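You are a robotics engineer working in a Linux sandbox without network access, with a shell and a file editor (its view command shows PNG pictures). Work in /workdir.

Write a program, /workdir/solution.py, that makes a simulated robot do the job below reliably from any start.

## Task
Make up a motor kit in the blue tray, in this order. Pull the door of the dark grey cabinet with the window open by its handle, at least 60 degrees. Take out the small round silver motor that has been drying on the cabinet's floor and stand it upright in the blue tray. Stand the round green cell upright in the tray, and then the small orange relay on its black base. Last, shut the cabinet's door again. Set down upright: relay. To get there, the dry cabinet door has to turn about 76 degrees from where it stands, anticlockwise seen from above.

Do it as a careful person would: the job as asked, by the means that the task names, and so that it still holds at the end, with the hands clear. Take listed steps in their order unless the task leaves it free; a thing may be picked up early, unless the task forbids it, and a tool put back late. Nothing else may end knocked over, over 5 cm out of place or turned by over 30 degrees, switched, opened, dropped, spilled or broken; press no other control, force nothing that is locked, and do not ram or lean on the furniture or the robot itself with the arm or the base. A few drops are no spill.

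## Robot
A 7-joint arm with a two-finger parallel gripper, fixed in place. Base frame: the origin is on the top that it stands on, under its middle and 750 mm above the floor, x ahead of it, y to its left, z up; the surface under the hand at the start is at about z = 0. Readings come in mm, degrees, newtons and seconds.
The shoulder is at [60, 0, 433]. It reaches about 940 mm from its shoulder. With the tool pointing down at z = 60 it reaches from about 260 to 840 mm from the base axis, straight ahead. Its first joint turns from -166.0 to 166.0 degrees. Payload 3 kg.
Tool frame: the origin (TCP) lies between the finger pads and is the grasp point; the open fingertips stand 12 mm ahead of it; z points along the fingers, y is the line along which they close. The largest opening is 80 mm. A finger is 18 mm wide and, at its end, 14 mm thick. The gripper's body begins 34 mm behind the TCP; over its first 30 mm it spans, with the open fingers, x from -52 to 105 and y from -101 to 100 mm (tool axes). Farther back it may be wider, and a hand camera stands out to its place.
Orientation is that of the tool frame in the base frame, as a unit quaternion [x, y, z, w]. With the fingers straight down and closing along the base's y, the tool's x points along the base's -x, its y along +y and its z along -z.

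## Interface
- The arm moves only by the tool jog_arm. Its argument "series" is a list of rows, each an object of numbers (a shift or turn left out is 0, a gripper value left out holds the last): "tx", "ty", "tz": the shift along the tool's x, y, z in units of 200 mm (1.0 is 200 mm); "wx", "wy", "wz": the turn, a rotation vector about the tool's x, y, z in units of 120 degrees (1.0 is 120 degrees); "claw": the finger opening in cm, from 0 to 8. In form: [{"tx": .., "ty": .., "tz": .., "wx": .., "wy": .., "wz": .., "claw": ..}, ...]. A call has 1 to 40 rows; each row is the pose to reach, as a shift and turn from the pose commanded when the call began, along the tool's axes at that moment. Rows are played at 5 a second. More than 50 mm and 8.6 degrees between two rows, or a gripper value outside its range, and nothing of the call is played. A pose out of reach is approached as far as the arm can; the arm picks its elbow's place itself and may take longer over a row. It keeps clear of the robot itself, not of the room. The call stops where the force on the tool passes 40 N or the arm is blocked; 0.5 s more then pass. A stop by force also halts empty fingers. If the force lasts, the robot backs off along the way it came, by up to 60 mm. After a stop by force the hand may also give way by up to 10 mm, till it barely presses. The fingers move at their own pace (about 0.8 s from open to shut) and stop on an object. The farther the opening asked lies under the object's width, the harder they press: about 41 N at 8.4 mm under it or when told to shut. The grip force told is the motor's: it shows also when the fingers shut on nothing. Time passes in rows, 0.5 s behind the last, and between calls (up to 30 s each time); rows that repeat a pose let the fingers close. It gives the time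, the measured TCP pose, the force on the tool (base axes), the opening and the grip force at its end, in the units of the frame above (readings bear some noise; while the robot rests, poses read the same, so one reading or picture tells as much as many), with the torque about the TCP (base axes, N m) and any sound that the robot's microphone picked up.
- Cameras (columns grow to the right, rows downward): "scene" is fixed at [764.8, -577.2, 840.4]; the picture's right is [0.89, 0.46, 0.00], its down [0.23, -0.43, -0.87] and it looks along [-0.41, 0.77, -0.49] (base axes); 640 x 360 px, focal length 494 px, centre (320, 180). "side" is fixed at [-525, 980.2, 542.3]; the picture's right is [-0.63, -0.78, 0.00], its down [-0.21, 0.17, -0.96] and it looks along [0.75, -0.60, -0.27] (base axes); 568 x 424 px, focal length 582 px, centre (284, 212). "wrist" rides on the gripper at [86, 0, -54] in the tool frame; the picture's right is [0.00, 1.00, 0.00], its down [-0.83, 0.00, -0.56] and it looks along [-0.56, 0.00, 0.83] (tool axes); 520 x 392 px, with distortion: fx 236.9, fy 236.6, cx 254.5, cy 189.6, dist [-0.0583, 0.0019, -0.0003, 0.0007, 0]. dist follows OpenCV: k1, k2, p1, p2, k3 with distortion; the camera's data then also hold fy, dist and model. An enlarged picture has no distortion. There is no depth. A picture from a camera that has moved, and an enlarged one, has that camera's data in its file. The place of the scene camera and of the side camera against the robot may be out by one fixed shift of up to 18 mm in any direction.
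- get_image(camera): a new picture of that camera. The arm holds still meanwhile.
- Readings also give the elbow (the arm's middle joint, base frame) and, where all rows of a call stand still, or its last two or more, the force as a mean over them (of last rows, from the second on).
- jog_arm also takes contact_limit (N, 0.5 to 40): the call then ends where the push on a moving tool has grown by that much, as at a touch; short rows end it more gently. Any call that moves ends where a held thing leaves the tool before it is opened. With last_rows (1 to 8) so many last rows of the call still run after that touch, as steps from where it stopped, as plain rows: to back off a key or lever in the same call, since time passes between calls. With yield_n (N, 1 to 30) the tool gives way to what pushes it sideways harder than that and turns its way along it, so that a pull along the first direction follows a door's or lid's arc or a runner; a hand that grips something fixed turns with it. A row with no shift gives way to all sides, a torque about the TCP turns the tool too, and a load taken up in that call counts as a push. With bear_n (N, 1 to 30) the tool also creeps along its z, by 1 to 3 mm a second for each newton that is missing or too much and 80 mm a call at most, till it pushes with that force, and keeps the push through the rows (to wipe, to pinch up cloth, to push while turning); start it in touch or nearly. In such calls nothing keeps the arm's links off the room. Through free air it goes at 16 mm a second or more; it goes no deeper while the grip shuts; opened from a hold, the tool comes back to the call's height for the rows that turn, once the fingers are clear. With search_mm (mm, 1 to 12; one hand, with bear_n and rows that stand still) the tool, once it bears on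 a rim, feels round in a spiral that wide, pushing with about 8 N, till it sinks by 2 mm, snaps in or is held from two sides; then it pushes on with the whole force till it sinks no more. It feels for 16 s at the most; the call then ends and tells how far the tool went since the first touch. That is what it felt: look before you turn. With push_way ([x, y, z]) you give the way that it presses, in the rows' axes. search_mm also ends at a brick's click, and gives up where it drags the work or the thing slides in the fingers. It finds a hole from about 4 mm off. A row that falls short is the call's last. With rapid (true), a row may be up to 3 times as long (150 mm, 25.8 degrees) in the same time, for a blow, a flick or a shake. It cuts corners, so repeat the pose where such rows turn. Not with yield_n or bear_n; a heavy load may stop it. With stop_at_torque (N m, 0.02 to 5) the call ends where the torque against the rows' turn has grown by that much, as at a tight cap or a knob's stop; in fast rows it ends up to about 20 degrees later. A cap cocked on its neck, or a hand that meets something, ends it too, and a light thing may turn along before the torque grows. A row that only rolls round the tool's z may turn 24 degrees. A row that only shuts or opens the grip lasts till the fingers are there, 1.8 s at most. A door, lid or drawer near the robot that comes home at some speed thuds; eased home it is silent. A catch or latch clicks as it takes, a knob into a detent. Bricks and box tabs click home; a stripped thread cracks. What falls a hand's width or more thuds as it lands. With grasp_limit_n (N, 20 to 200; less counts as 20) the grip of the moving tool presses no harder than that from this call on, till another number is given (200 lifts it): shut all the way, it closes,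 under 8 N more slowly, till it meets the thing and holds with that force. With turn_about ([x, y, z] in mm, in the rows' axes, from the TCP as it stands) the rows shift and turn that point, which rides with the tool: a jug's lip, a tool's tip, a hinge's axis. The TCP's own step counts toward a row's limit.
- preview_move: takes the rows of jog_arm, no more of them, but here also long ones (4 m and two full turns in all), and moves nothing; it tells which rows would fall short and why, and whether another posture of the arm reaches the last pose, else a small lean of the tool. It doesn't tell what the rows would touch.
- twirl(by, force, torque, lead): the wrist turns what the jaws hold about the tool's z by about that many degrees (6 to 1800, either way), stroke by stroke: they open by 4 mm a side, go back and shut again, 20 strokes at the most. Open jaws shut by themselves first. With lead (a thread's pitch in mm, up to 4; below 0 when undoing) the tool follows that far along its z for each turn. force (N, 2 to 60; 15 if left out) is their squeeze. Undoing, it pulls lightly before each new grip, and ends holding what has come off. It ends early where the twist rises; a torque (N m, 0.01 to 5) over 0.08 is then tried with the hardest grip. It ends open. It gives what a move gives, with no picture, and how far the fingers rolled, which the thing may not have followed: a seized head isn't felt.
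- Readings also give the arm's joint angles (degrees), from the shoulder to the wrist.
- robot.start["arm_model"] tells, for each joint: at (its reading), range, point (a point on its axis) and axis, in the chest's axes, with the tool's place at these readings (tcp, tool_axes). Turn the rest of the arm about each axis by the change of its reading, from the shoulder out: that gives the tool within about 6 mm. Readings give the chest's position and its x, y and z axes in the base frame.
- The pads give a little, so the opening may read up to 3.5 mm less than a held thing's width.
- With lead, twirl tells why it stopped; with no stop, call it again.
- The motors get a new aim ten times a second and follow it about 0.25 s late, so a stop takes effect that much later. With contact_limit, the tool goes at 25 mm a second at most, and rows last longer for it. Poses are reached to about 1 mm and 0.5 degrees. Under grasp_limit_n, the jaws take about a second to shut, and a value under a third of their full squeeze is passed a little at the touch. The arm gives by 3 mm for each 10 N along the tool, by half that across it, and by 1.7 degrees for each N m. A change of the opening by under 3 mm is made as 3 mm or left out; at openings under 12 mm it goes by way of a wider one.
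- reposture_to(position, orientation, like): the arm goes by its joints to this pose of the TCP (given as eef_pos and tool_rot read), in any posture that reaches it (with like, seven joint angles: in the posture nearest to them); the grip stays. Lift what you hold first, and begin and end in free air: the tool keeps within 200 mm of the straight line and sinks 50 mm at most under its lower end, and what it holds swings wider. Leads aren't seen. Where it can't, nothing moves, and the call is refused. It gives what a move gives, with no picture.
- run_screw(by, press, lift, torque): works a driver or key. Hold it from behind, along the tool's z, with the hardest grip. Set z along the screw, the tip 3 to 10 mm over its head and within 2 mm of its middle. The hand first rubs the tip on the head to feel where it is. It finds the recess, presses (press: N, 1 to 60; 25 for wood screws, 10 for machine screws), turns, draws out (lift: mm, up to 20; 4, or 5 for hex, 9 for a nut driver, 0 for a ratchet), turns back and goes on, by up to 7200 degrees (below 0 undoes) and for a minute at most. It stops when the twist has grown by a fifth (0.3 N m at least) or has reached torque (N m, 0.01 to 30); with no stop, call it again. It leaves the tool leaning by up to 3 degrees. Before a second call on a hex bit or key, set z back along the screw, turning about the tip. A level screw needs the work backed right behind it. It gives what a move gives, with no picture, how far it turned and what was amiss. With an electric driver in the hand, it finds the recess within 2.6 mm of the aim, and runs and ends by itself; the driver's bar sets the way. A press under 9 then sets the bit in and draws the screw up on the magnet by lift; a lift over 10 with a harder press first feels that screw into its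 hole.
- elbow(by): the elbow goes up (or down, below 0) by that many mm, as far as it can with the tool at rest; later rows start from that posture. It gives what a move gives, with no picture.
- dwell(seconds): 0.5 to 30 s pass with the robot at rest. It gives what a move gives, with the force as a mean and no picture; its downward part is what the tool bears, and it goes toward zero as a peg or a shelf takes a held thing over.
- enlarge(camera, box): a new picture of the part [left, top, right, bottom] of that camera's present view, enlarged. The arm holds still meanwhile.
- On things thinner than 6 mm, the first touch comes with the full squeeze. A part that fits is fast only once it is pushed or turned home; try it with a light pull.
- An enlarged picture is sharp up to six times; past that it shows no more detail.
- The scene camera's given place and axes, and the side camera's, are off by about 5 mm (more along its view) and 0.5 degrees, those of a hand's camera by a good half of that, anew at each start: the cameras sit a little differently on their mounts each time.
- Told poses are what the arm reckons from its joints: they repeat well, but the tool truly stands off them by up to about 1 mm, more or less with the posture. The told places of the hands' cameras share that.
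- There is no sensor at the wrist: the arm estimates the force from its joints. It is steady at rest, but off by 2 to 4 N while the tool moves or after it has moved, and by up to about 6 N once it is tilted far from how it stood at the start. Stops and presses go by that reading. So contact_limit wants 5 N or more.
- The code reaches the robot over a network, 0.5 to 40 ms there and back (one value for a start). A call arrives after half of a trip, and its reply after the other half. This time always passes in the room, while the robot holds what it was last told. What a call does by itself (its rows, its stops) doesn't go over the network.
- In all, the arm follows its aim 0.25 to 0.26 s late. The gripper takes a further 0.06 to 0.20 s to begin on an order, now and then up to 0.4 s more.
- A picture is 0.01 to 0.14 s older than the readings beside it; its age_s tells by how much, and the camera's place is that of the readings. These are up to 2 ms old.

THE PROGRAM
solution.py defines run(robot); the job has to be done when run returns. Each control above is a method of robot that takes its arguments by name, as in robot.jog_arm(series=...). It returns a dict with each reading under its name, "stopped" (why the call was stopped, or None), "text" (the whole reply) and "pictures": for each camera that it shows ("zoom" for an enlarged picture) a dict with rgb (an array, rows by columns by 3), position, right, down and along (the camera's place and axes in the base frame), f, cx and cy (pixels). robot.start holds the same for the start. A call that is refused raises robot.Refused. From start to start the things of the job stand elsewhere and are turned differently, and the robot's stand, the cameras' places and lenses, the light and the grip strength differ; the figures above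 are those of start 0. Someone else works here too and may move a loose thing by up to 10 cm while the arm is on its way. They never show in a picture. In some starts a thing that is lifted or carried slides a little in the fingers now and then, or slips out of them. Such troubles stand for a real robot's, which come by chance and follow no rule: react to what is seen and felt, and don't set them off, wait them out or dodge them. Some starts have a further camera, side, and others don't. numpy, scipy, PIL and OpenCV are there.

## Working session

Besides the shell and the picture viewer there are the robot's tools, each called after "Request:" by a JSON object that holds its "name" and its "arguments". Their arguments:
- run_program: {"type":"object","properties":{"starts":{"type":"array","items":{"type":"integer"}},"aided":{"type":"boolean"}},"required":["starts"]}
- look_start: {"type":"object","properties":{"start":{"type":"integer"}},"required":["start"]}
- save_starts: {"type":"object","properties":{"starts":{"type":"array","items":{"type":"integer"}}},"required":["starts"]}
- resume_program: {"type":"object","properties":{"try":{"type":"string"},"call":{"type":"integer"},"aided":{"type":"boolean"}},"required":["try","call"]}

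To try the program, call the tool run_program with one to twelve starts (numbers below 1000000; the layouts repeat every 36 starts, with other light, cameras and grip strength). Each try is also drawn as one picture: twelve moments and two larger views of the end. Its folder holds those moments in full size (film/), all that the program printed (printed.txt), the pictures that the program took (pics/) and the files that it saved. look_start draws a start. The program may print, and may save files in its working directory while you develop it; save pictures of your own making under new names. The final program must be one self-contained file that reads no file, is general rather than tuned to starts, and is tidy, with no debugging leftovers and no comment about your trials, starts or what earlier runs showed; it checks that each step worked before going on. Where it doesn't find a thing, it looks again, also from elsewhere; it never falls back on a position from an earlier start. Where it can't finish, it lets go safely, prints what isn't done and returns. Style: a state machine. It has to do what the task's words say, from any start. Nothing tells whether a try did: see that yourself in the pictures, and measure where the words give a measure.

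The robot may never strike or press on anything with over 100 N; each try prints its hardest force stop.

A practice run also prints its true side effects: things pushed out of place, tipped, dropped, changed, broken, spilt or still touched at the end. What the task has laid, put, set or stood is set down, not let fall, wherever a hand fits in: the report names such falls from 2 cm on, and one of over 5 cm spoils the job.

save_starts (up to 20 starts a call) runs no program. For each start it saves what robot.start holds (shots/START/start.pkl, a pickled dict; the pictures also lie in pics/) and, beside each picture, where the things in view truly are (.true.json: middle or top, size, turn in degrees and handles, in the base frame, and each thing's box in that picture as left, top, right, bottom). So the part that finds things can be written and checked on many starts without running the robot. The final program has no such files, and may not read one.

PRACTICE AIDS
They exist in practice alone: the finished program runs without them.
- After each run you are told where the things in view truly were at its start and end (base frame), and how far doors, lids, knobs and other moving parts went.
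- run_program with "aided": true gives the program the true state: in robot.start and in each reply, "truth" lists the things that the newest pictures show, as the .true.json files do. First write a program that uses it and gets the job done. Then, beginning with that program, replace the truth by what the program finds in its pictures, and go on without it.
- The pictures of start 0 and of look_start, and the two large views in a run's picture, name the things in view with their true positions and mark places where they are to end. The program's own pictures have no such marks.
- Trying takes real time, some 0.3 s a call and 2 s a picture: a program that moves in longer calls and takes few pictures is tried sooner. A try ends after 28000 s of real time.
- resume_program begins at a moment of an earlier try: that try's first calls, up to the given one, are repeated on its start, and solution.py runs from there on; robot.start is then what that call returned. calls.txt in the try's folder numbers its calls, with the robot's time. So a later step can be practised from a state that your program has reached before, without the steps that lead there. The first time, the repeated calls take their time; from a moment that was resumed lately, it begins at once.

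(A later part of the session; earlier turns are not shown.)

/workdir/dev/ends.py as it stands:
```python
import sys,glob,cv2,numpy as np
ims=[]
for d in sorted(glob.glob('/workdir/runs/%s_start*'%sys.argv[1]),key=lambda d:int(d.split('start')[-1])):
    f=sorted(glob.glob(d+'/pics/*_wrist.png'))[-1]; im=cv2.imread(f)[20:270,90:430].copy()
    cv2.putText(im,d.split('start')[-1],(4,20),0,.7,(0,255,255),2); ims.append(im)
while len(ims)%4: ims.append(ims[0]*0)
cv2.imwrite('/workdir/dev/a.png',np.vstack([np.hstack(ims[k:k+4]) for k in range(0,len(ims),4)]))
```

View /workdir/runs/036_start133756/film.png

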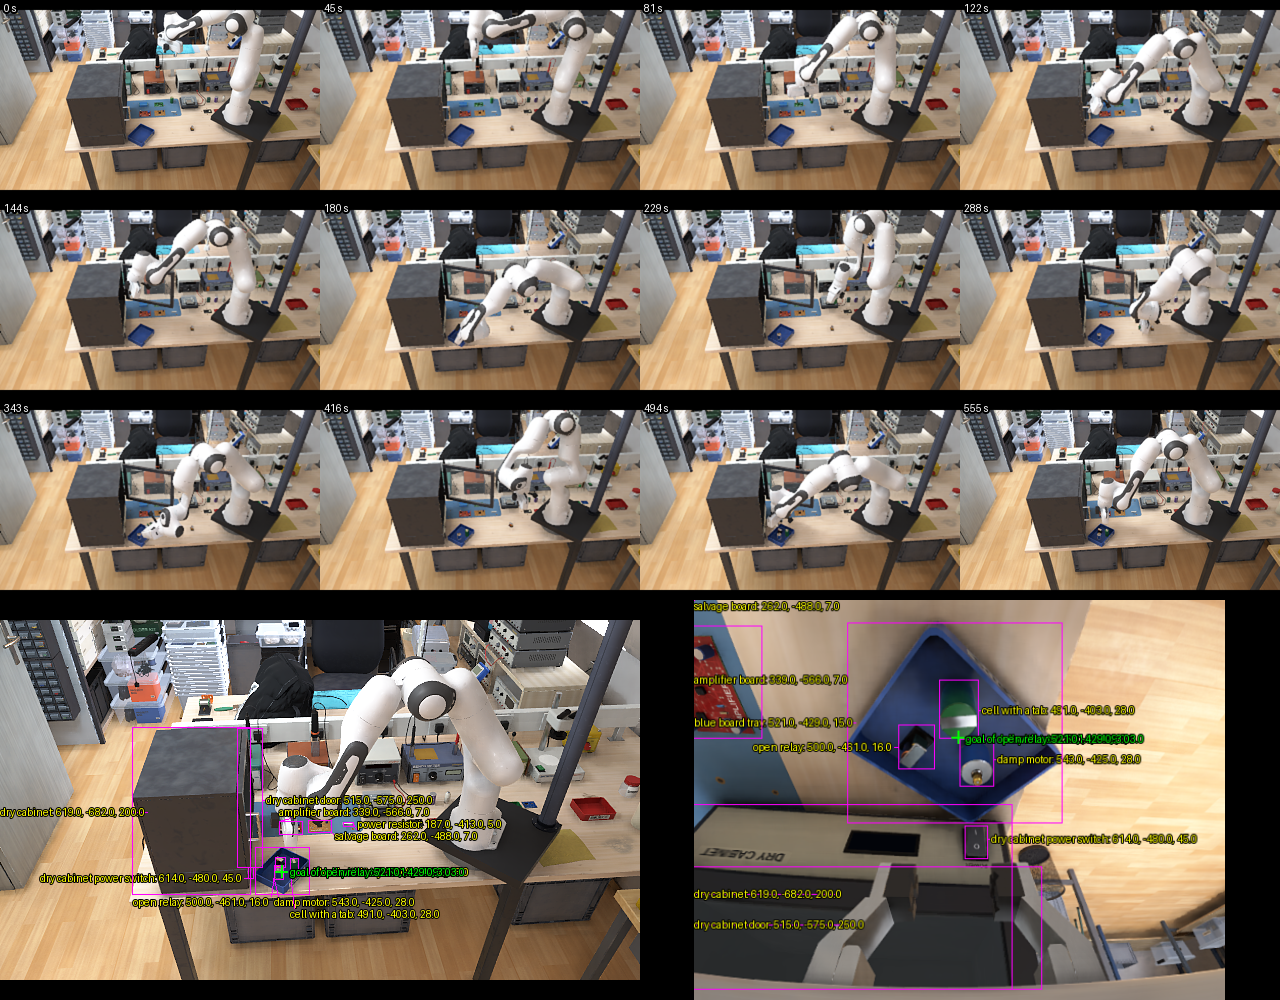

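Request:
{"name": "run_program", "arguments": {"starts": [150029,151353,152683,154039,155351,156699,158004,159338,160682,162020,163355,164697]}}

```text
start 150029: the program ran to its end; ended at 380 s after 153 calls; force stops 0; side effects: none; picture: runs/037_start150029/film.png
truly, at the start (base frame, mm): dry cabinet door middle [515.0, -575.0, 250.0], turned to 0.0 degrees (shut 0.0, open 92.0); damp motor middle [573.0, -573.0, 125.0], turned 135.0 degrees; blue board tray top [378.0, -373.0, 3.0], turned -103.0 degrees; cell with a tab middle [154.0, -506.0, 25.0], turned -66.0 degrees; open relay middle [212.0, -177.0, 13.0], turned 130.0 degrees
truly, at the end (base frame, mm): dry cabinet door middle [515.0, -575.0, 250.0], turned to 0.0 degrees (shut 0.0, open 92.0); damp motor middle [387.0, -329.0, 28.0], turned 74.0 degrees; blue board tray top [378.0, -373.0, 3.0], turned -103.0 degrees; cell with a tab middle [407.0, -378.0, 28.0], turned 88.0 degrees; open relay middle [367.0, -418.0, 16.0], turned 79.0 degrees; blue board tray middle [378.0, -373.0, 15.0], turned -103.0 degrees; salvage board middle [262.0, -488.0, 7.0], turned 135.0 degrees; amplifier board middle [339.0, -566.0, 7.0], turned 135.0 degrees; power resistor middle [187.0, -413.0, 5.0], turned 131.0 degrees; dry cabinet power switch middle [614.0, -480.0, 45.0], turned to -7.0 degrees (shut -7.0, open 7.0); washed board middle [191.0, -559.0, 1.0], turned 135.0 degrees; sleeved cell pack middle [276.0, -643.0, 10.0], turned 135.0 degrees; test jig clamp lid middle [47.0, -377.0, 55.0], turned to -0.0 degrees (shut 0.0, open 100.0); test jig middle [42.0, -382.0, 20.0], turned 135.0 degrees; dry cabinet middle [619.0, -682.0, 200.0], turned -135.0 degrees; hot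 air station heat knob middle [105.0, -640.0, 60.0], turned to 0.0 degrees (shut 0.0, open 120.0)
truly, parts that move: dry cabinet door turns from 0 (shut) to 92 (open) degrees: 0 at the start, 0 to 76.1 on the way, 0 at the end; dry cabinet power switch turns from -7 (shut) to 7 (open) degrees: -7 at the start, -7 to -7 on the way, -7 at the end; hot air station heat knob turns from 0 (shut) to 120 (open) degrees: 0 at the start, 0 to 0 on the way, 0 at the end; test jig clamp lid turns from 0 (shut) to 100 (open) degrees: -0 at the start, -0 to -0 on the way, -0 at the end; hot air station power switch turns from -7 (shut) to 7 (open) degrees: -7 at the start, -7 to -7 on the way, -7 at the end; power supply power switch turns from -7 (shut) to 7 (open) degrees: -7 at the start, -7 to -7 on the way, -7 at the end; power supply voltage knob turns from 0 (shut) to 180 (open) degrees: 0 at the start, 0 to 0 on the way, 0 at the end; soldering station heat knob turns from 0 (shut) to 120 (open) degrees: 0 at the start, 0 to 0 on the way, 0 at the end
The kit stands in the tray and the door is shut.

start 151353: the program ran to its end; ended at 385 s after 147 calls; force stops 0; side effects: none; picture: runs/037_start151353/film.png
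truly, at the start (base frame, mm): dry cabinet door middle [575.0, 515.0, 250.0], turned to 0.0 degrees (shut 0.0, open 92.0); damp motor middle [573.0, 573.0, 125.0], turned -135.0 degrees; blue board tray top [377.0, 494.0, 3.0], turned -35.0 degrees; cell with a tab middle [329.0, 142.0, 25.0], turned -25.0 degrees; open relay middle [264.0, 245.0, 13.0], turned -6.0 degrees; blue board tray middle [377.0, 494.0, 15.0], turned -35.0 degrees
truly, at the end (base frame, mm): dry cabinet door middle [575.0, 515.0, 250.0], turned to 0.0 degrees (shut 0.0, open 92.0); damp motor middle [415.0, 468.0, 28.0], turned 171.0 degrees; blue board tray top [377.0, 495.0, 3.0], turned -35.0 degrees; cell with a tab middle [379.0, 456.0, 28.0], turned 44.0 degrees; open relay middle [360.0, 507.0, 16.0], turned -35.0 degrees; blue board tray middle [377.0, 495.0, 15.0], turned -35.0 degrees; dry cabinet power switch middle [480.0, 614.0, 45.0], turned to -7.0 degrees (shut -7.0, open 7.0); amplifier board middle [566.0, 339.0, 7.0], turned -135.0 degrees; salvage board middle [488.0, 262.0, 7.0], turned -135.0 degrees; dry cabinet middle [682.0, 619.0, 200.0], turned -45.0 degrees; power resistor middle [413.0, 187.0, 5.0], turned -139.0 degrees; wire spool middle [760.0, 583.0, 307.0], turned -45.0 degrees; sleeved cell pack middle [643.0, 276.0, 10.0], turned -135.0 degrees; washed board middle [559.0, 191.0, 1.0], turned -135.0 degrees
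truly, parts that move: dry cabinet door turns from 0 (shut) to 92 (open) degrees: 0 at the start, 0 to 75.9 on the way, 0 at the end; dry cabinet power switch turns from -7 (shut) to 7 (open) degrees: -7 at the start, -7 to -7 on the way, -7 at the end; hot air station heat knob turns from 0 (shut) to 120 (open) degrees: 0 at the start, 0 to 0 on the way, 0 at the end; test jig clamp lid turns from 0 (shut) to 100 (open) degrees: -0 at the start, -0 to -0 on the way, -0 at the end; hot air station power switch turns from -7 (shut) to 7 (open) degrees: -7 at the start, -7 to -7 on the way, -7 at the end; soldering station heat knob turns from 0 (shut) to 120 (open) degrees: 0 at the start, 0 to 0 on the way, 0 at the end; soldering station power switch turns from -7 (shut) to 7 (open) degrees: -7 at the start, -7 to -7 on the way, -7 at the end; power supply power switch turns from -7 (shut) to 7 (open) degrees: -7 at the start, -7 to -7 on the way, -7 at the end
pick: the motor is no longer where it was
The kit stands in the tray and the door is shut.

start 152683: the program ran to its end; ended at 301 s after 116 calls; force stops 0; side effects: none; picture: runs/037_start152683/film.png
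truly, at the start (base frame, mm): dry cabinet door middle [504.0, 445.0, 250.0], turned to 0.0 degrees (shut 0.0, open 92.0); damp motor middle [502.0, 502.0, 125.0], turned -135.0 degrees; blue board tray top [392.0, 418.0, 3.0], turned -142.0 degrees; cell with a tab middle [194.0, 331.0, 25.0], turned 17.0 degrees; open relay middle [260.0, 286.0, 13.0], turned -37.0 degrees; hot air wand middle [619.0, -18.0, 225.0], turned -135.0 degrees; hot air wand lead middle [587.0, -73.0, 119.0]; hot air station heat knob middle [569.0, 34.0, 60.0], turned to 0.0 degrees (shut 0.0, open 120.0); soldering iron middle [802.0, 164.0, 223.0], turned -135.0 degrees; hot air station middle [654.0, -10.0, 100.0], turned -135.0 degrees; power supply power switch middle [439.0, -103.0, 40.0], turned to -7.0 degrees (shut -7.0, open 7.0); test jig clamp lid middle [306.0, -23.0, 55.0], turned to -0.0 degrees (shut 0.0, open 100.0); black meter probe middle [341.0, -296.0, 170.0], turned -134.0 degrees; hot air station power switch middle [629.0, 88.0, 40.0], turned to -7.0 degrees (shut -7.0, open 7.0); power supply voltage knob middle [388.0, -147.0, 52.0], turned to 0.0 degrees (shut 0.0, open 180.0); hot air station plug middle [726.0, -168.0, 125.0], turned -135.0 degrees
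truly, at the end (base frame, mm): dry cabinet door middle [504.0, 445.0, 250.0], turned to 0.0 degrees (shut 0.0, open 92.0); damp motor middle [375.0, 402.0, 28.0], turned -177.0 degrees; blue board tray top [393.0, 418.0, 3.0], turned -142.0 degrees; cell with a tab middle [355.0, 429.0, 28.0], turned 21.0 degrees; open relay middle [411.0, 433.0, 16.0], turned 38.0 degrees; blue board tray middle [393.0, 418.0, 15.0], turned -142.0 degrees; dry cabinet power switch middle [409.0, 543.0, 45.0], turned to -7.0 degrees (shut -7.0, open 7.0); amplifier board middle [495.0, 269.0, 7.0], turned -135.0 degrees; salvage board middle [417.0, 191.0, 7.0], turned -135.0 degrees; dry cabinet middle [612.0, 548.0, 200.0], turned -45.0 degrees; sleeved cell pack middle [573.0, 205.0, 10.0], turned -135.0 degrees; power resistor middle [342.0, 117.0, 5.0], turned -139.0 degrees; washed board middle [488.0, 120.0, 1.0], turned -135.0 degrees; wire spool middle [689.0, 513.0, 307.0], turned -45.0 degrees; hot air station power switch middle [629.0, 88.0, 40.0], turned to -7.0 degrees (shut -7.0, open 7.0); hot air station heat knob middle [569.0, 34.0, 60.0], turned to 0.0 degrees (shut 0.0, open 120.0)
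truly, parts that move: dry cabinet door turns from 0 (shut) to 92 (open) degrees: 0 at the start, 0 to 76.3 on the way, 0 at the end; hot air station heat knob turns from 0 (shut) to 120 (open) degrees: 0 at the start, 0 to 0 on the way, 0 at the end; power supply power switch turns from -7 (shut) to 7 (open) degrees: -7 at the start, -7 to -7 on the way, -7 at the end; test jig clamp lid turns from 0 (shut) to 100 (open) degrees: -0 at the start, -0 to -0 on the way, -0 at the end; hot air station power switch turns from -7 (shut) to 7 (open) degrees: -7 at the start, -7 to -7 on the way, -7 at the end; power supply voltage knob turns from 0 (shut) to 180 (open) degrees: 0 at the start, 0 to 0 on the way, 0 at the end; dry cabinet power switch turns from -7 (shut) to 7 (open) degrees: -7 at the start, -7 to -7 on the way, -7 at the end; soldering station heat knob turns from 0 (shut) to 120 (open) degrees: 0 at the start, 0 to 0 on the way, 0 at the end
The kit stands in the tray and the door is shut.

start 154039: the program ran to its end; ended at 451 s after 185 calls; force stops 0; side effects: none; picture: runs/037_start154039/film.png
truly, at the start (base frame, mm): dry cabinet door middle [445.0, -504.0, 250.0], turned to 0.0 degrees (shut 0.0, open 92.0); damp motor middle [502.0, -502.0, 125.0], turned 135.0 degrees; blue board tray top [356.0, -382.0, 3.0], turned 42.0 degrees; cell with a tab middle [38.0, -247.0, 25.0], turned 19.0 degrees; open relay middle [491.0, -349.0, 13.0], turned 94.0 degrees; hot air wand middle [-18.0, -619.0, 225.0], turned 135.0 degrees; hot air wand lead middle [-73.0, -587.0, 119.0]; soldering iron middle [163.0, -803.0, 223.0], turned 135.0 degrees
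truly, at the end (base frame, mm): dry cabinet door middle [445.0, -504.0, 250.0], turned to 0.0 degrees (shut 0.0, open 92.0); damp motor middle [323.0, -413.0, 28.0], turned 78.0 degrees; blue board tray top [356.0, -382.0, 3.0], turned 42.0 degrees; cell with a tab middle [391.0, -352.0, 28.0], turned 11.0 degrees; open relay middle [358.0, -382.0, 16.0], turned -151.0 degrees; blue board tray middle [356.0, -382.0, 15.0], turned 42.0 degrees; dry cabinet power switch middle [543.0, -409.0, 45.0], turned to -7.0 degrees (shut -7.0, open 7.0); amplifier board middle [269.0, -495.0, 7.0], turned 135.0 degrees; salvage board middle [191.0, -417.0, 7.0], turned 135.0 degrees; dry cabinet middle [548.0, -612.0, 200.0], turned -135.0 degrees; sleeved cell pack middle [205.0, -573.0, 10.0], turned 135.0 degrees; power resistor middle [117.0, -343.0, 5.0], turned 131.0 degrees; washed board middle [120.0, -488.0, 1.0], turned 135.0 degrees; circuit board middle [619.0, -583.0, 285.0], turned -135.0 degrees; test jig clamp lid middle [-24.0, -306.0, 55.0], turned to -0.0 degrees (shut 0.0, open 100.0); test jig middle [-28.0, -311.0, 20.0], turned 135.0 degrees
truly, parts that move: dry cabinet door turns from 0 (shut) to 92 (open) degrees: 0 at the start, 0 to 76.1 on the way, 0 at the end; dry cabinet power switch turns from -7 (shut) to 7 (open) degrees: -7 at the start, -7 to -7 on the way, -7 at the end; hot air station heat knob turns from 0 (shut) to 120 (open) degrees: 0 at the start, 0 to 0 on the way, 0 at the end; test jig clamp lid turns from 0 (shut) to 100 (open) degrees: -0 at the start, -0 to -0 on the way, -0 at the end; power supply power switch turns from -7 (shut) to 7 (open) degrees: -7 at the start, -7 to -7 on the way, -7 at the end; power supply voltage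 knob turns from 0 (shut) to 180 (open) degrees: 0 at the start, 0 to 0 on the way, 0 at the end; hot air station power switch turns from -7 (shut) to 7 (open) degrees: -7 at the start, -7 to -7 on the way, -7 at the end; soldering station power switch turns from -7 (shut) to 7 (open) degrees: -7 at the start, -7 to -7 on the way, -7 at the end
pick: the motor is no longer where it was
The kit stands in the tray and the door is shut.

start 155351: the program ran to its end; ended at 331 s after 127 calls; force stops 0; side effects: none; picture: runs/037_start155351/film.png
truly, at the start (base frame, mm): dry cabinet door middle [721.0, -42.0, 250.0], turned to 0.0 degrees (shut 0.0, open 92.0); damp motor middle [760.0, 0.0, 125.0], turned -180.0 degrees; blue board tray top [610.0, 58.0, 3.0], turned -22.0 degrees; cell with a tab middle [459.0, 34.0, 25.0], turned -109.0 degrees; open relay middle [265.0, 122.0, 13.0], turned -170.0 degrees; hot air wand middle [475.0, -450.0, 225.0], turned -180.0 degrees
truly, at the end (base frame, mm): dry cabinet door middle [721.0, -42.0, 250.0], turned to 0.0 degrees (shut 0.0, open 92.0); damp motor middle [614.0, 58.0, 28.0], turned 149.0 degrees; blue board tray top [610.0, 58.0, 3.0], turned -22.0 degrees; cell with a tab middle [578.0, 38.0, 28.0], turned -89.0 degrees; open relay middle [654.0, 41.0, 16.0], turned -20.0 degrees; blue board tray middle [610.0, 58.0, 15.0], turned -22.0 degrees; dry cabinet power switch middle [723.0, 95.0, 45.0], turned to -7.0 degrees (shut -7.0, open 7.0); amplifier board middle [590.0, -160.0, 7.0], turned 180.0 degrees; salvage board middle [480.0, -160.0, 7.0], turned 180.0 degrees; dry cabinet middle [870.0, -45.0, 200.0], turned -90.0 degrees; power resistor middle [375.0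, -160.0, 5.0], turned 176.0 degrees; sleeved cell pack middle [600.0, -260.0, 10.0], turned 180.0 degrees; washed board middle [480.0, -260.0, 1.0], turned 180.0 degrees
truly, parts that move: dry cabinet door turns from 0 (shut) to 92 (open) degrees: 0 at the start, 0 to 76.1 on the way, 0 at the end; dry cabinet power switch turns from -7 (shut) to 7 (open) degrees: -7 at the start, -7 to -7 on the way, -7 at the end; hot air station heat knob turns from 0 (shut) to 120 (open) degrees: 0 at the start, 0 to 0 on the way, 0 at the end; test jig clamp lid turns from 0 (shut) to 100 (open) degrees: -0 at the start, -0 to -0 on the way, -0 at the end; hot air station power switch turns from -7 (shut) to 7 (open) degrees: -7 at the start, -7 to -7 on the way, -7 at the end; soldering station heat knob turns from 0 (shut) to 120 (open) degrees: 0 at the start, 0 to 0 on the way, 0 at the end; power supply power switch turns from -7 (shut) to 7 (open) degrees: -7 at the start, -7 to -7 on the way, -7 at the end; power supply voltage knob turns from 0 (shut) to 180 (open) degrees: 0 at the start, 0 to 0 on the way, 0 at the end
pick: the cell is no longer where it was
The kit stands in the tray and the door is shut.

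start 156699: the program ran to its end; ended at 321 s after 120 calls; force stops 0; side effects: none; picture: runs/037_start156699/film.png
truly, at the start (base frame, mm): dry cabinet door middle [621.0, -42.0, 250.0], turned to 0.0 degrees (shut 0.0, open 92.0); damp motor middle [660.0, 0.0, 125.0], turned 180.0 degrees; blue board tray top [484.0, 63.0, 3.0], turned -5.0 degrees; cell with a tab middle [331.0, -33.0, 25.0], turned -168.0 degrees; open relay middle [348.0, 120.0, 13.0], turned 22.0 degrees
truly, at the end (base frame, mm): dry cabinet door middle [621.0, -42.0, 250.0], turned to 0.0 degrees (shut 0.0, open 92.0); damp motor middle [508.0, 64.0, 28.0], turned 107.0 degrees; blue board tray top [484.0, 63.0, 3.0], turned -5.0 degrees; cell with a tab middle [481.0, 33.0, 28.0], turned 62.0 degrees; open relay middle [437.0, 69.0, 16.0], turned 11.0 degrees; blue board tray middle [484.0, 63.0, 15.0], turned -5.0 degrees; dry cabinet power switch middle [623.0, 95.0, 45.0], turned to -7.0 degrees (shut -7.0, open 7.0); amplifier board middle [490.0, -160.0, 7.0], turned 180.0 degrees; circuit board middle [800.0, 25.0, 285.0], turned -90.0 degrees; dry cabinet middle [770.0, -45.0, 200.0], turned -90.0 degrees; salvage board middle [380.0, -160.0, 7.0], turned 180.0 degrees; wire spool middle [800.0, -125.0, 307.0], turned -90.0 degrees; power resistor middle [275.0, -160.0, 5.0], turned 176.0 degrees; sleeved cell pack middle [500.0, -260.0, 10.0], turned 180.0 degrees; washed board middle [380.0, -260.0, 1.0], turned 180.0 degrees
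truly, parts that move: dry cabinet door turns from 0 (shut) to 92 (open) degrees: 0 at the start, 0 to 76.1 on the way, 0 at the end; dry cabinet power switch turns from -7 (shut) to 7 (open) degrees: -7 at the start, -7 to -7 on the way, -7 at the end; hot air station heat knob turns from 0 (shut) to 120 (open) degrees: 0 at the start, 0 to 0 on the way, 0 at the end; test jig clamp lid turns from 0 (shut) to 100 (open) degrees: -0 at the start, -0 to -0 on the way, -0 at the end; power supply power switch turns from -7 (shut) to 7 (open) degrees: -7 at the start, -7 to -7 on the way, -7 at the end; power supply voltage knob turns from 0 (shut) to 180 (open) degrees: 0 at the start, 0 to 0 on the way, 0 at the end; hot air station power switch turns from -7 (shut) to 7 (open) degrees: -7 at the start, -7 to -7 on the way, -7 at the end; soldering station power switch turns from -7 (shut) to 7 (open) degrees: -7 at the start, -7 to -7 on the way, -7 at the end
The kit stands in the tray and the door is shut.

start 158004: the program ran to its end; ended at 361 s after 141 calls; force stops 0; side effects: none; picture: runs/037_start158004/film.png
truly, at the start (base frame, mm): dry cabinet door middle [504.0, 445.0, 250.0], turned to 0.0 degrees (shut 0.0, open 92.0); damp motor middle [502.0, 502.0, 125.0], turned -135.0 degrees; blue board tray top [368.0, 460.0, 3.0], turned -132.0 degrees; cell with a tab middle [345.0, 320.0, 25.0], turned -153.0 degrees; open relay middle [412.0, 278.0, 13.0], turned 63.0 degrees; circuit board middle [583.0, 619.0, 285.0], turned -45.0 degrees; wire spool middle [689.0, 513.0, 307.0], turned -45.0 degrees
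truly, at the end (base frame, mm): dry cabinet door middle [504.0, 445.0, 250.0], turned to 0.0 degrees (shut 0.0, open 92.0); damp motor middle [368.0, 460.0, 28.0], turned 164.0 degrees; blue board tray top [368.0, 460.0, 3.0], turned -132.0 degrees; cell with a tab middle [330.0, 464.0, 28.0], turned -157.0 degrees; open relay middle [337.0, 427.0, 16.0], turned 161.0 degrees; blue board tray middle [368.0, 460.0, 15.0], turned -132.0 degrees; dry cabinet power switch middle [409.0, 543.0, 45.0], turned to -7.0 degrees (shut -7.0, open 7.0); amplifier board middle [495.0, 269.0, 7.0], turned -135.0 degrees; dry cabinet middle [612.0, 548.0, 200.0], turned -45.0 degrees; salvage board middle [417.0, 191.0, 7.0], turned -135.0 degrees; sleeved cell pack middle [573.0, 205.0, 10.0], turned -135.0 degrees; power resistor middle [342.0, 117.0, 5.0], turned -139.0 degrees; washed board middle [488.0, 120.0, 1.0], turned -135.0 degrees
truly, parts that move: dry cabinet door turns from 0 (shut) to 92 (open) degrees: 0 at the start, 0 to 76 on the way, 0 at the end; dry cabinet power switch turns from -7 (shut) to 7 (open) degrees: -7 at the start, -7 to -7 on the way, -7 at the end; hot air station heat knob turns from 0 (shut) to 120 (open) degrees: 0 at the start, 0 to 0 on the way, 0 at the end; test jig clamp lid turns from 0 (shut) to 100 (open) degrees: -0 at the start, -0 to -0 on the way, -0 at the end; hot air station power switch turns from -7 (shut) to 7 (open) degrees: -7 at the start, -7 to -7 on the way, -7 at the end; soldering station power switch turns from -7 (shut) to 7 (open) degrees: -7 at the start, -7 to -7 on the way, -7 at the end; soldering station heat knob turns from 0 (shut) to 120 (open) degrees: 0 at the start, 0 to 0 on the way, 0 at the end
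pick: what the jaws held has slipped
The kit stands in the tray and the door is shut.

start 159338: the program ran to its end; ended at 335 s after 126 calls; force stops 0; side effects: none; picture: runs/037_start159338/film.png
truly, at the start (base frame, mm): dry cabinet door middle [504.0, 445.0, 250.0], turned to 0.0 degrees (shut 0.0, open 92.0); damp motor middle [502.0, 502.0, 125.0], turned -135.0 degrees; blue board tray top [341.0, 468.0, 3.0], turned -56.0 degrees; cell with a tab middle [241.0, 268.0, 25.0], turned -18.0 degrees; open relay middle [472.0, 362.0, 13.0], turned -160.0 degrees; wire spool middle [689.0, 513.0, 307.0], turned -45.0 degrees; dry cabinet middle [612.0, 548.0, 200.0], turned -45.0 degrees; dry cabinet power switch middle [409.0, 543.0, 45.0], turned to -7.0 degrees (shut -7.0, open 7.0)
truly, at the end (base frame, mm): dry cabinet door middle [504.0, 445.0, 250.0], turned to 0.0 degrees (shut 0.0, open 92.0); damp motor middle [353.0, 450.0, 28.0], turned -176.0 degrees; blue board tray top [341.0, 468.0, 3.0], turned -56.0 degrees; cell with a tab middle [315.0, 451.0, 28.0], turned -31.0 degrees; open relay middle [367.0, 487.0, 16.0], turned -132.0 degrees; blue board tray middle [341.0, 468.0, 15.0], turned -56.0 degrees; dry cabinet power switch middle [409.0, 543.0, 45.0], turned to -7.0 degrees (shut -7.0, open 7.0); amplifier board middle [495.0, 269.0, 7.0], turned -135.0 degrees; dry cabinet middle [612.0, 548.0, 200.0], turned -45.0 degrees; salvage board middle [417.0, 191.0, 7.0], turned -135.0 degrees; power resistor middle [343.0, 117.0, 5.0], turned -139.0 degrees; sleeved cell pack middle [573.0, 205.0, 10.0], turned -135.0 degrees; wire spool middle [689.0, 513.0, 307.0], turned -45.0 degrees; washed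 board middle [488.0, 120.0, 1.0], turned -135.0 degrees
truly, parts that move: dry cabinet door turns from 0 (shut) to 92 (open) degrees: 0 at the start, 0 to 76.1 on the way, 0 at the end; dry cabinet power switch turns from -7 (shut) to 7 (open) degrees: -7 at the start, -7 to -7 on the way, -7 at the end; hot air station heat knob turns from 0 (shut) to 120 (open) degrees: 0 at the start, 0 to 0 on the way, 0 at the end; test jig clamp lid turns from 0 (shut) to 100 (open) degrees: -0 at the start, -0 to -0 on the way, -0 at the end; hot air station power switch turns from -7 (shut) to 7 (open) degrees: -7 at the start, -7 to -7 on the way, -7 at the end; power supply power switch turns from -7 (shut) to 7 (open) degrees: -7 at the start, -7 to -7 on the way, -7 at the end; power supply voltage knob turns from 0 (shut) to 180 (open) degrees: 0 at the start, 0 to 0 on the way, 0 at the end; soldering station heat knob turns from 0 (shut) to 120 (open) degrees: 0 at the start, 0 to 0 on the way, 0 at the end
The kit stands in the tray and the door is shut.

start 160682: the program ran to its end; ended at 343 s after 132 calls; force stops 0; side effects: none; picture: runs/037_start160682/film.png
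truly, at the start (base frame, mm): dry cabinet door middle [771.0, -42.0, 250.0], turned to 0.0 degrees (shut 0.0, open 92.0); damp motor middle [810.0, 0.0, 125.0], turned 180.0 degrees; blue board tray top [662.0, 37.0, 3.0], turned -89.0 degrees; cell with a tab middle [315.0, 48.0, 25.0], turned -28.0 degrees; open relay middle [406.0, 125.0, 13.0], turned 92.0 degrees; wire spool middle [950.0, -125.0, 307.0], turned -90.0 degrees; circuit board middle [950.0, 25.0, 285.0], turned -90.0 degrees; salvage board middle [530.0, -160.0, 7.0], turned 180.0 degrees; hot air wand middle [525.0, -450.0, 225.0], turned -180.0 degrees; blue board tray middle [662.0, 37.0, 15.0], turned -89.0 degrees; amplifier board middle [640.0, -160.0, 7.0], turned 180.0 degrees
truly, at the end (base frame, mm): dry cabinet door middle [771.0, -42.0, 250.0], turned to 0.0 degrees (shut 0.0, open 92.0); damp motor middle [662.0, 15.0, 28.0], turned 141.0 degrees; blue board tray top [663.0, 37.0, 3.0], turned -89.0 degrees; cell with a tab middle [631.0, 59.0, 28.0], turned 105.0 degrees; open relay middle [693.0, 60.0, 16.0], turned 16.0 degrees; blue board tray middle [663.0, 37.0, 15.0], turned -89.0 degrees; dry cabinet power switch middle [773.0, 95.0, 45.0], turned to -7.0 degrees (shut -7.0, open 7.0); amplifier board middle [640.0, -160.0, 7.0], turned 180.0 degrees; salvage board middle [530.0, -160.0, 7.0], turned 180.0 degrees; dry cabinet middle [920.0, -45.0, 200.0], turned -90.0 degrees; sleeved cell pack middle [650.0, -260.0, 10.0], turned 180.0 degrees; power resistor middle [425.0, -160.0, 5.0], turned 176.0 degrees; washed board middle [530.0, -260.0, 1.0], turned 180.0 degrees; wire spool middle [950.0, -125.0, 307.0], turned -90.0 degrees; hot air station power switch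 middle [607.0, -384.0, 40.0], turned to -7.0 degrees (shut -7.0, open 7.0); hot air station heat knob middle [527.0, -379.0, 60.0], turned to 0.0 degrees (shut 0.0, open 120.0)
truly, parts that move: dry cabinet door turns from 0 (shut) to 92 (open) degrees: 0 at the start, 0 to 76 on the way, 0 at the end; dry cabinet power switch turns from -7 (shut) to 7 (open) degrees: -7 at the start, -7 to -7 on the way, -7 at the end; hot air station heat knob turns from 0 (shut) to 120 (open) degrees: 0 at the start, 0 to 0 on the way, 0 at the end; test jig clamp lid turns from 0 (shut) to 100 (open) degrees: -0 at the start, -0 to -0 on the way, -0 at the end; power supply power switch turns from -7 (shut) to 7 (open) degrees: -7 at the start, -7 to -7 on the way, -7 at the end; power supply voltage knob turns from 0 (shut) to 180 (open) degrees: 0 at the start, 0 to 0 on the way, 0 at the end; hot air station power switch turns from -7 (shut) to 7 (open) degrees: -7 at the start, -7 to -7 on the way, -7 at the end; soldering station heat knob turns from 0 (shut) to 120 (open) degrees: 0 at the start, 0 to 0 on the way, 0 at the end
pick: the cell is no longer where it was
The kit stands in the tray and the door is shut.

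start 162020: the program ran to its end; ended at 356 s after 130 calls; force stops 0; side effects: none; picture: runs/037_start162020/film.png
truly, at the start (base frame, mm): dry cabinet door middle [515.0, -575.0, 250.0], turned to 0.0 degrees (shut 0.0, open 92.0); damp motor middle [573.0, -573.0, 125.0], turned 135.0 degrees; blue board tray top [469.0, -395.0, 3.0], turned -55.0 degrees; cell with a tab middle [210.0, -245.0, 25.0], turned 161.0 degrees; open relay middle [319.0, -435.0, 13.0], turned -100.0 degrees
truly, at the end (base frame, mm): dry cabinet door middle [515.0, -575.0, 250.0], turned to 0.0 degrees (shut 0.0, open 92.0); damp motor middle [483.0, -413.0, 28.0], turned 159.0 degrees; blue board tray top [469.0, -395.0, 3.0], turned -55.0 degrees; cell with a tab middle [431.0, -393.0, 28.0], turned -169.0 degrees; open relay middle [481.0, -359.0, 16.0], turned -129.0 degrees; blue board tray middle [469.0, -395.0, 15.0], turned -55.0 degrees; dry cabinet power switch middle [614.0, -480.0, 45.0], turned to -7.0 degrees (shut -7.0, open 7.0); amplifier board middle [339.0, -566.0, 7.0], turned 135.0 degrees; salvage board middle [262.0, -488.0, 7.0], turned 135.0 degrees; dry cabinet middle [619.0, -682.0, 200.0], turned -135.0 degrees; power resistor middle [187.0, -413.0, 5.0], turned 131.0 degrees; circuit board middle [689.0, -654.0, 285.0], turned -135.0 degrees; sleeved cell pack middle [276.0, -643.0, 10.0], turned 135.0 degrees; washed board middle [191.0, -559.0, 1.0], turned 135.0 degrees; wire spool middle [583.0, -760.0, 307.0], turned -135.0 degrees
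truly, parts that move: dry cabinet door turns from 0 (shut) to 92 (open) degrees: 0 at the start, 0 to 76.2 on the way, 0 at the end; dry cabinet power switch turns from -7 (shut) to 7 (open) degrees: -7 at the start, -7 to -7 on the way, -7 at the end; test jig clamp lid turns from 0 (shut) to 100 (open) degrees: -0 at the start, -0 to -0 on the way, -0 at the end; soldering station power switch turns from -7 (shut) to 7 (open) degrees: -7 at the start, -7 to -7 on the way, -7 at the end; hot air station heat knob turns from 0 (shut) to 120 (open) degrees: 0 at the start, 0 to 0 on the way, 0 at the end; hot air station power switch turns from -7 (shut) to 7 (open) degrees: -7 at the start, -7 to -7 on the way, -7 at the end
The kit stands in the tray and the door is shut.

start 163355: the program ran to its end; ended at 366 s after 142 calls; force stops 0; side effects: none; picture: runs/037_start163355/film.png
truly, at the start (base frame, mm): dry cabinet door middle [504.0, 445.0, 250.0], turned to 0.0 degrees (shut 0.0, open 92.0); damp motor middle [502.0, 502.0, 125.0], turned -135.0 degrees; blue board tray top [384.0, 371.0, 3.0], turned 49.0 degrees; cell with a tab middle [395.0, 84.0, 25.0], turned 171.0 degrees; open relay middle [165.0, 269.0, 13.0], turned -103.0 degrees; hot air wand middle [619.0, -18.0, 225.0], turned -135.0 degrees; hot air wand lead middle [587.0, -73.0, 119.0]; hot air station heat knob middle [569.0, 34.0, 60.0], turned to 0.0 degrees (shut 0.0, open 120.0); soldering iron middle [802.0, 164.0, 223.0], turned -135.0 degrees; hot air station middle [654.0, -10.0, 100.0], turned -135.0 degrees; hot air station power switch middle [629.0, 88.0, 40.0], turned to -7.0 degrees (shut -7.0, open 7.0); test jig clamp lid middle [306.0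, -23.0, 55.0], turned to -0.0 degrees (shut 0.0, open 100.0); washed board middle [488.0, 120.0, 1.0], turned -135.0 degrees; soldering iron lead middle [773.0, 113.0, 118.0]; power supply power switch middle [439.0, -103.0, 40.0], turned to -7.0 degrees (shut -7.0, open 7.0); salvage board middle [417.0, 191.0, 7.0], turned -135.0 degrees
truly, at the end (base frame, mm): dry cabinet door middle [504.0, 445.0, 250.0], turned to 0.0 degrees (shut 0.0, open 92.0); damp motor middle [399.0, 386.0, 28.0], turned 165.0 degrees; blue board tray top [384.0, 371.0, 3.0], turned 49.0 degrees; cell with a tab middle [360.0, 391.0, 28.0], turned -33.0 degrees; open relay middle [354.0, 338.0, 16.0], turned -115.0 degrees; blue board tray middle [384.0, 371.0, 15.0], turned 49.0 degrees; dry cabinet power switch middle [409.0, 543.0, 45.0], turned to -7.0 degrees (shut -7.0, open 7.0); amplifier board middle [495.0, 269.0, 7.0], turned -135.0 degrees; salvage board middle [417.0, 191.0, 7.0], turned -135.0 degrees; dry cabinet middle [612.0, 548.0, 200.0], turned -45.0 degrees; sleeved cell pack middle [573.0, 205.0, 10.0], turned -135.0 degrees; power resistor middle [342.0, 117.0, 5.0], turned -139.0 degrees; washed board middle [488.0, 120.0, 1.0], turned -135.0 degrees; wire spool middle [689.0, 513.0, 307.0], turned -45.0 degrees; hot air station power switch middle [629.0, 88.0, 40.0], turned to -7.0 degrees (shut -7.0, open 7.0); hot air station heat knob middle [569.0, 34.0, 60.0], turned to 0.0 degrees (shut 0.0, open 120.0)
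truly, parts that move: dry cabinet door turns from 0 (shut) to 92 (open) degrees: 0 at the start, 0 to 68 on the way, 0 at the end; hot air station heat knob turns from 0 (shut) to 120 (open) degrees: 0 at the start, 0 to 0 on the way, 0 at the end; hot air station power switch turns from -7 (shut) to 7 (open) degrees: -7 at the start, -7 to -7 on the way, -7 at the end; test jig clamp lid turns from 0 (shut) to 100 (open) degrees: -0 at the start, -0 to -0 on the way, -0 at the end; power supply power switch turns from -7 (shut) to 7 (open) degrees: -7 at the start, -7 to -7 on the way, -7 at the end; dry cabinet power switch turns from -7 (shut) to 7 (open) degrees: -7 at the start, -7 to -7 on the way, -7 at the end; soldering station heat knob turns from 0 (shut) to 120 (open) degrees: 0 at the start, 0 to 0 on the way, 0 at the end; soldering station power switch turns from -7 (shut) to 7 (open) degrees: -7 at the start, -7 to -7 on the way, -7 at the end
The kit stands in the tray and the door is shut.

start 164697: the program ran to its end; ended at 330 s after 121 calls; force stops 0; side effects: none; picture: runs/037_start164697/film.png
truly, at the start (base frame, mm): dry cabinet door middle [721.0, -42.0, 250.0], turned to 0.0 degrees (shut 0.0, open 92.0); damp motor middle [760.0, 0.0, 125.0], turned -180.0 degrees; blue board tray top [510.0, 56.0, 3.0], turned 177.0 degrees; cell with a tab middle [496.0, -95.0, 25.0], turned -174.0 degrees; open relay middle [245.0, 93.0, 13.0], turned 107.0 degrees
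truly, at the end (base frame, mm): dry cabinet door middle [721.0, -42.0, 250.0], turned to 0.0 degrees (shut 0.0, open 92.0); damp motor middle [534.0, 56.0, 28.0], turned 109.0 degrees; blue board tray top [510.0, 56.0, 3.0], turned 177.0 degrees; cell with a tab middle [488.0, 86.0, 28.0], turned -140.0 degrees; open relay middle [485.0, 26.0, 16.0], turned 75.0 degrees; blue board tray middle [510.0, 56.0, 15.0], turned 177.0 degrees; dry cabinet power switch middle [723.0, 95.0, 45.0], turned to -7.0 degrees (shut -7.0, open 7.0); salvage board middle [480.0, -160.0, 7.0], turned 180.0 degrees; amplifier board middle [590.0, -160.0, 7.0], turned 180.0 degrees; power resistor middle [375.0, -160.0, 5.0], turned 176.0 degrees; washed board middle [480.0, -260.0, 1.0], turned 180.0 degrees; sleeved cell pack middle [600.0, -260.0, 10.0], turned 180.0 degrees; dry cabinet middle [870.0, -45.0, 200.0], turned -90.0 degrees; test jig clamp lid middle [250.0, -233.0, 55.0], turned to -0.0 degrees (shut 0.0, open 100.0); test jig middle [250.0, -240.0, 20.0], turned 180.0 degrees; wire spool middle [900.0, -125.0, 307.0], turned -90.0 degrees
truly, parts that move: dry cabinet door turns from 0 (shut) to 92 (open) degrees: 0 at the start, 0 to 76.4 on the way, 0 at the end; dry cabinet power switch turns from -7 (shut) to 7 (open) degrees: -7 at the start, -7 to -7 on the way, -7 at the end; hot air station heat knob turns from 0 (shut) to 120 (open) degrees: 0 at the start, 0 to 0 on the way, 0 at the end; test jig clamp lid turns from 0 (shut) to 100 (open) degrees: -0 at the start, -0 to -0 on the way, -0 at the end; hot air station power switch turns from -7 (shut) to 7 (open) degrees: -7 at the start, -7 to -7 on the way, -7 at the end; power supply power switch turns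 from -7 (shut) to 7 (open) degrees: -7 at the start, -7 to -7 on the way, -7 at the end; power supply voltage knob turns from 0 (shut) to 180 (open) degrees: 0 at the start, 0 to 0 on the way, 0 at the end; soldering station heat knob turns from 0 (shut) to 120 (open) degrees: 0 at the start, 0 to 0 on the way, 0 at the end
The kit stands in the tray and the door is shut.
```

```bash
cd /workdir && cmp solution.py old/solution_036.py && echo same && python dev/ends.py 037; grep -H -v "The kit stands" runs/03[67]_*/printed.txt | sed 's#runs/##; s#/printed.txt##'; grep -l "The kit stands" runs/03[67]_*/printed.txt | wc -l
```

```text
same
036_start126001:pick: the cell is no longer where it was
036_start127552:pick: the motor is no longer where it was
036_start132205:carry: what the jaws held has slipped
036_start133756:carry: what the jaws held has slipped
036_start133756:pick: what the jaws held has slipped
036_start133756:carry: what the jaws held has slipped
036_start139960:pick: the cell is no longer where it was
036_start143062:pick: the relay is no longer where it was
037_start151353:pick: the motor is no longer where it was
037_start154039:pick: the motor is no longer where it was
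037_start155351:pick: the cell is no longer where it was
037_start158004:pick: what the jaws held has slipped
037_start160682:pick: the cell is no longer where it was
24
```

View /workdir/dev/a.png

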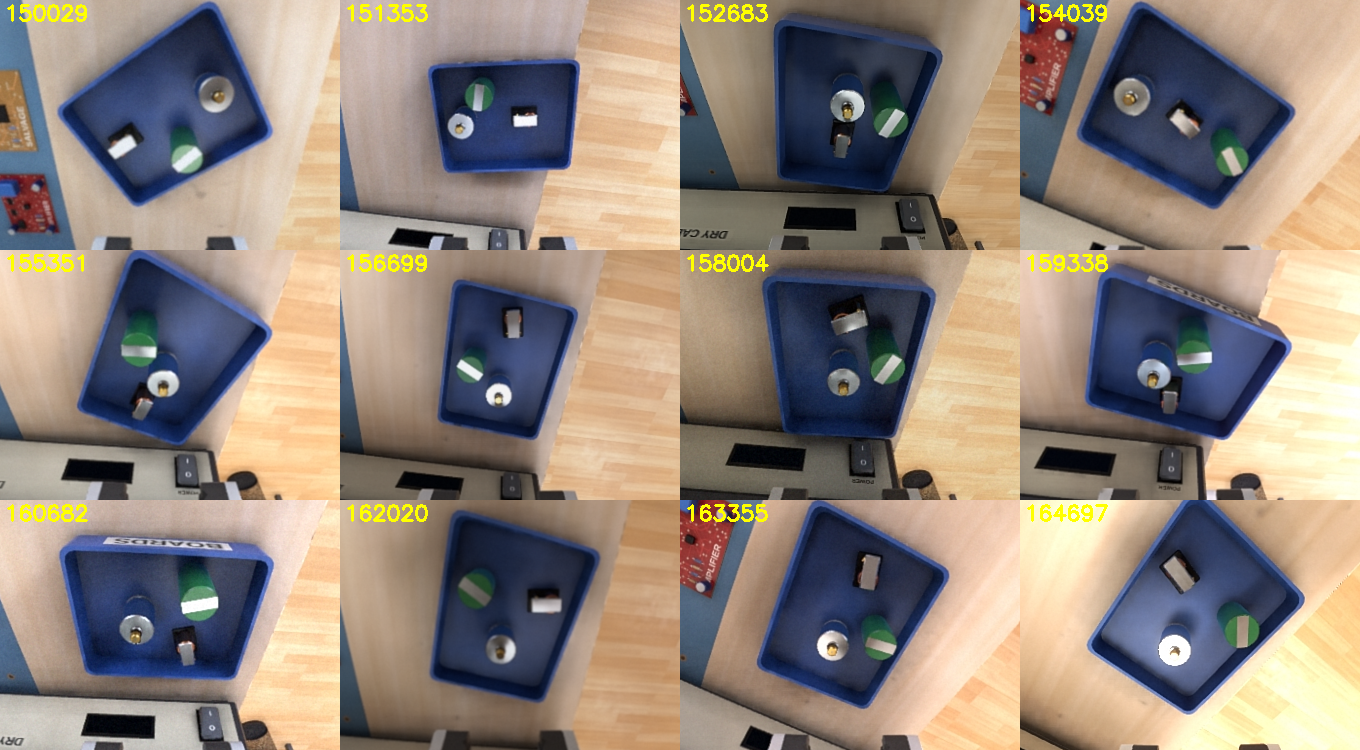

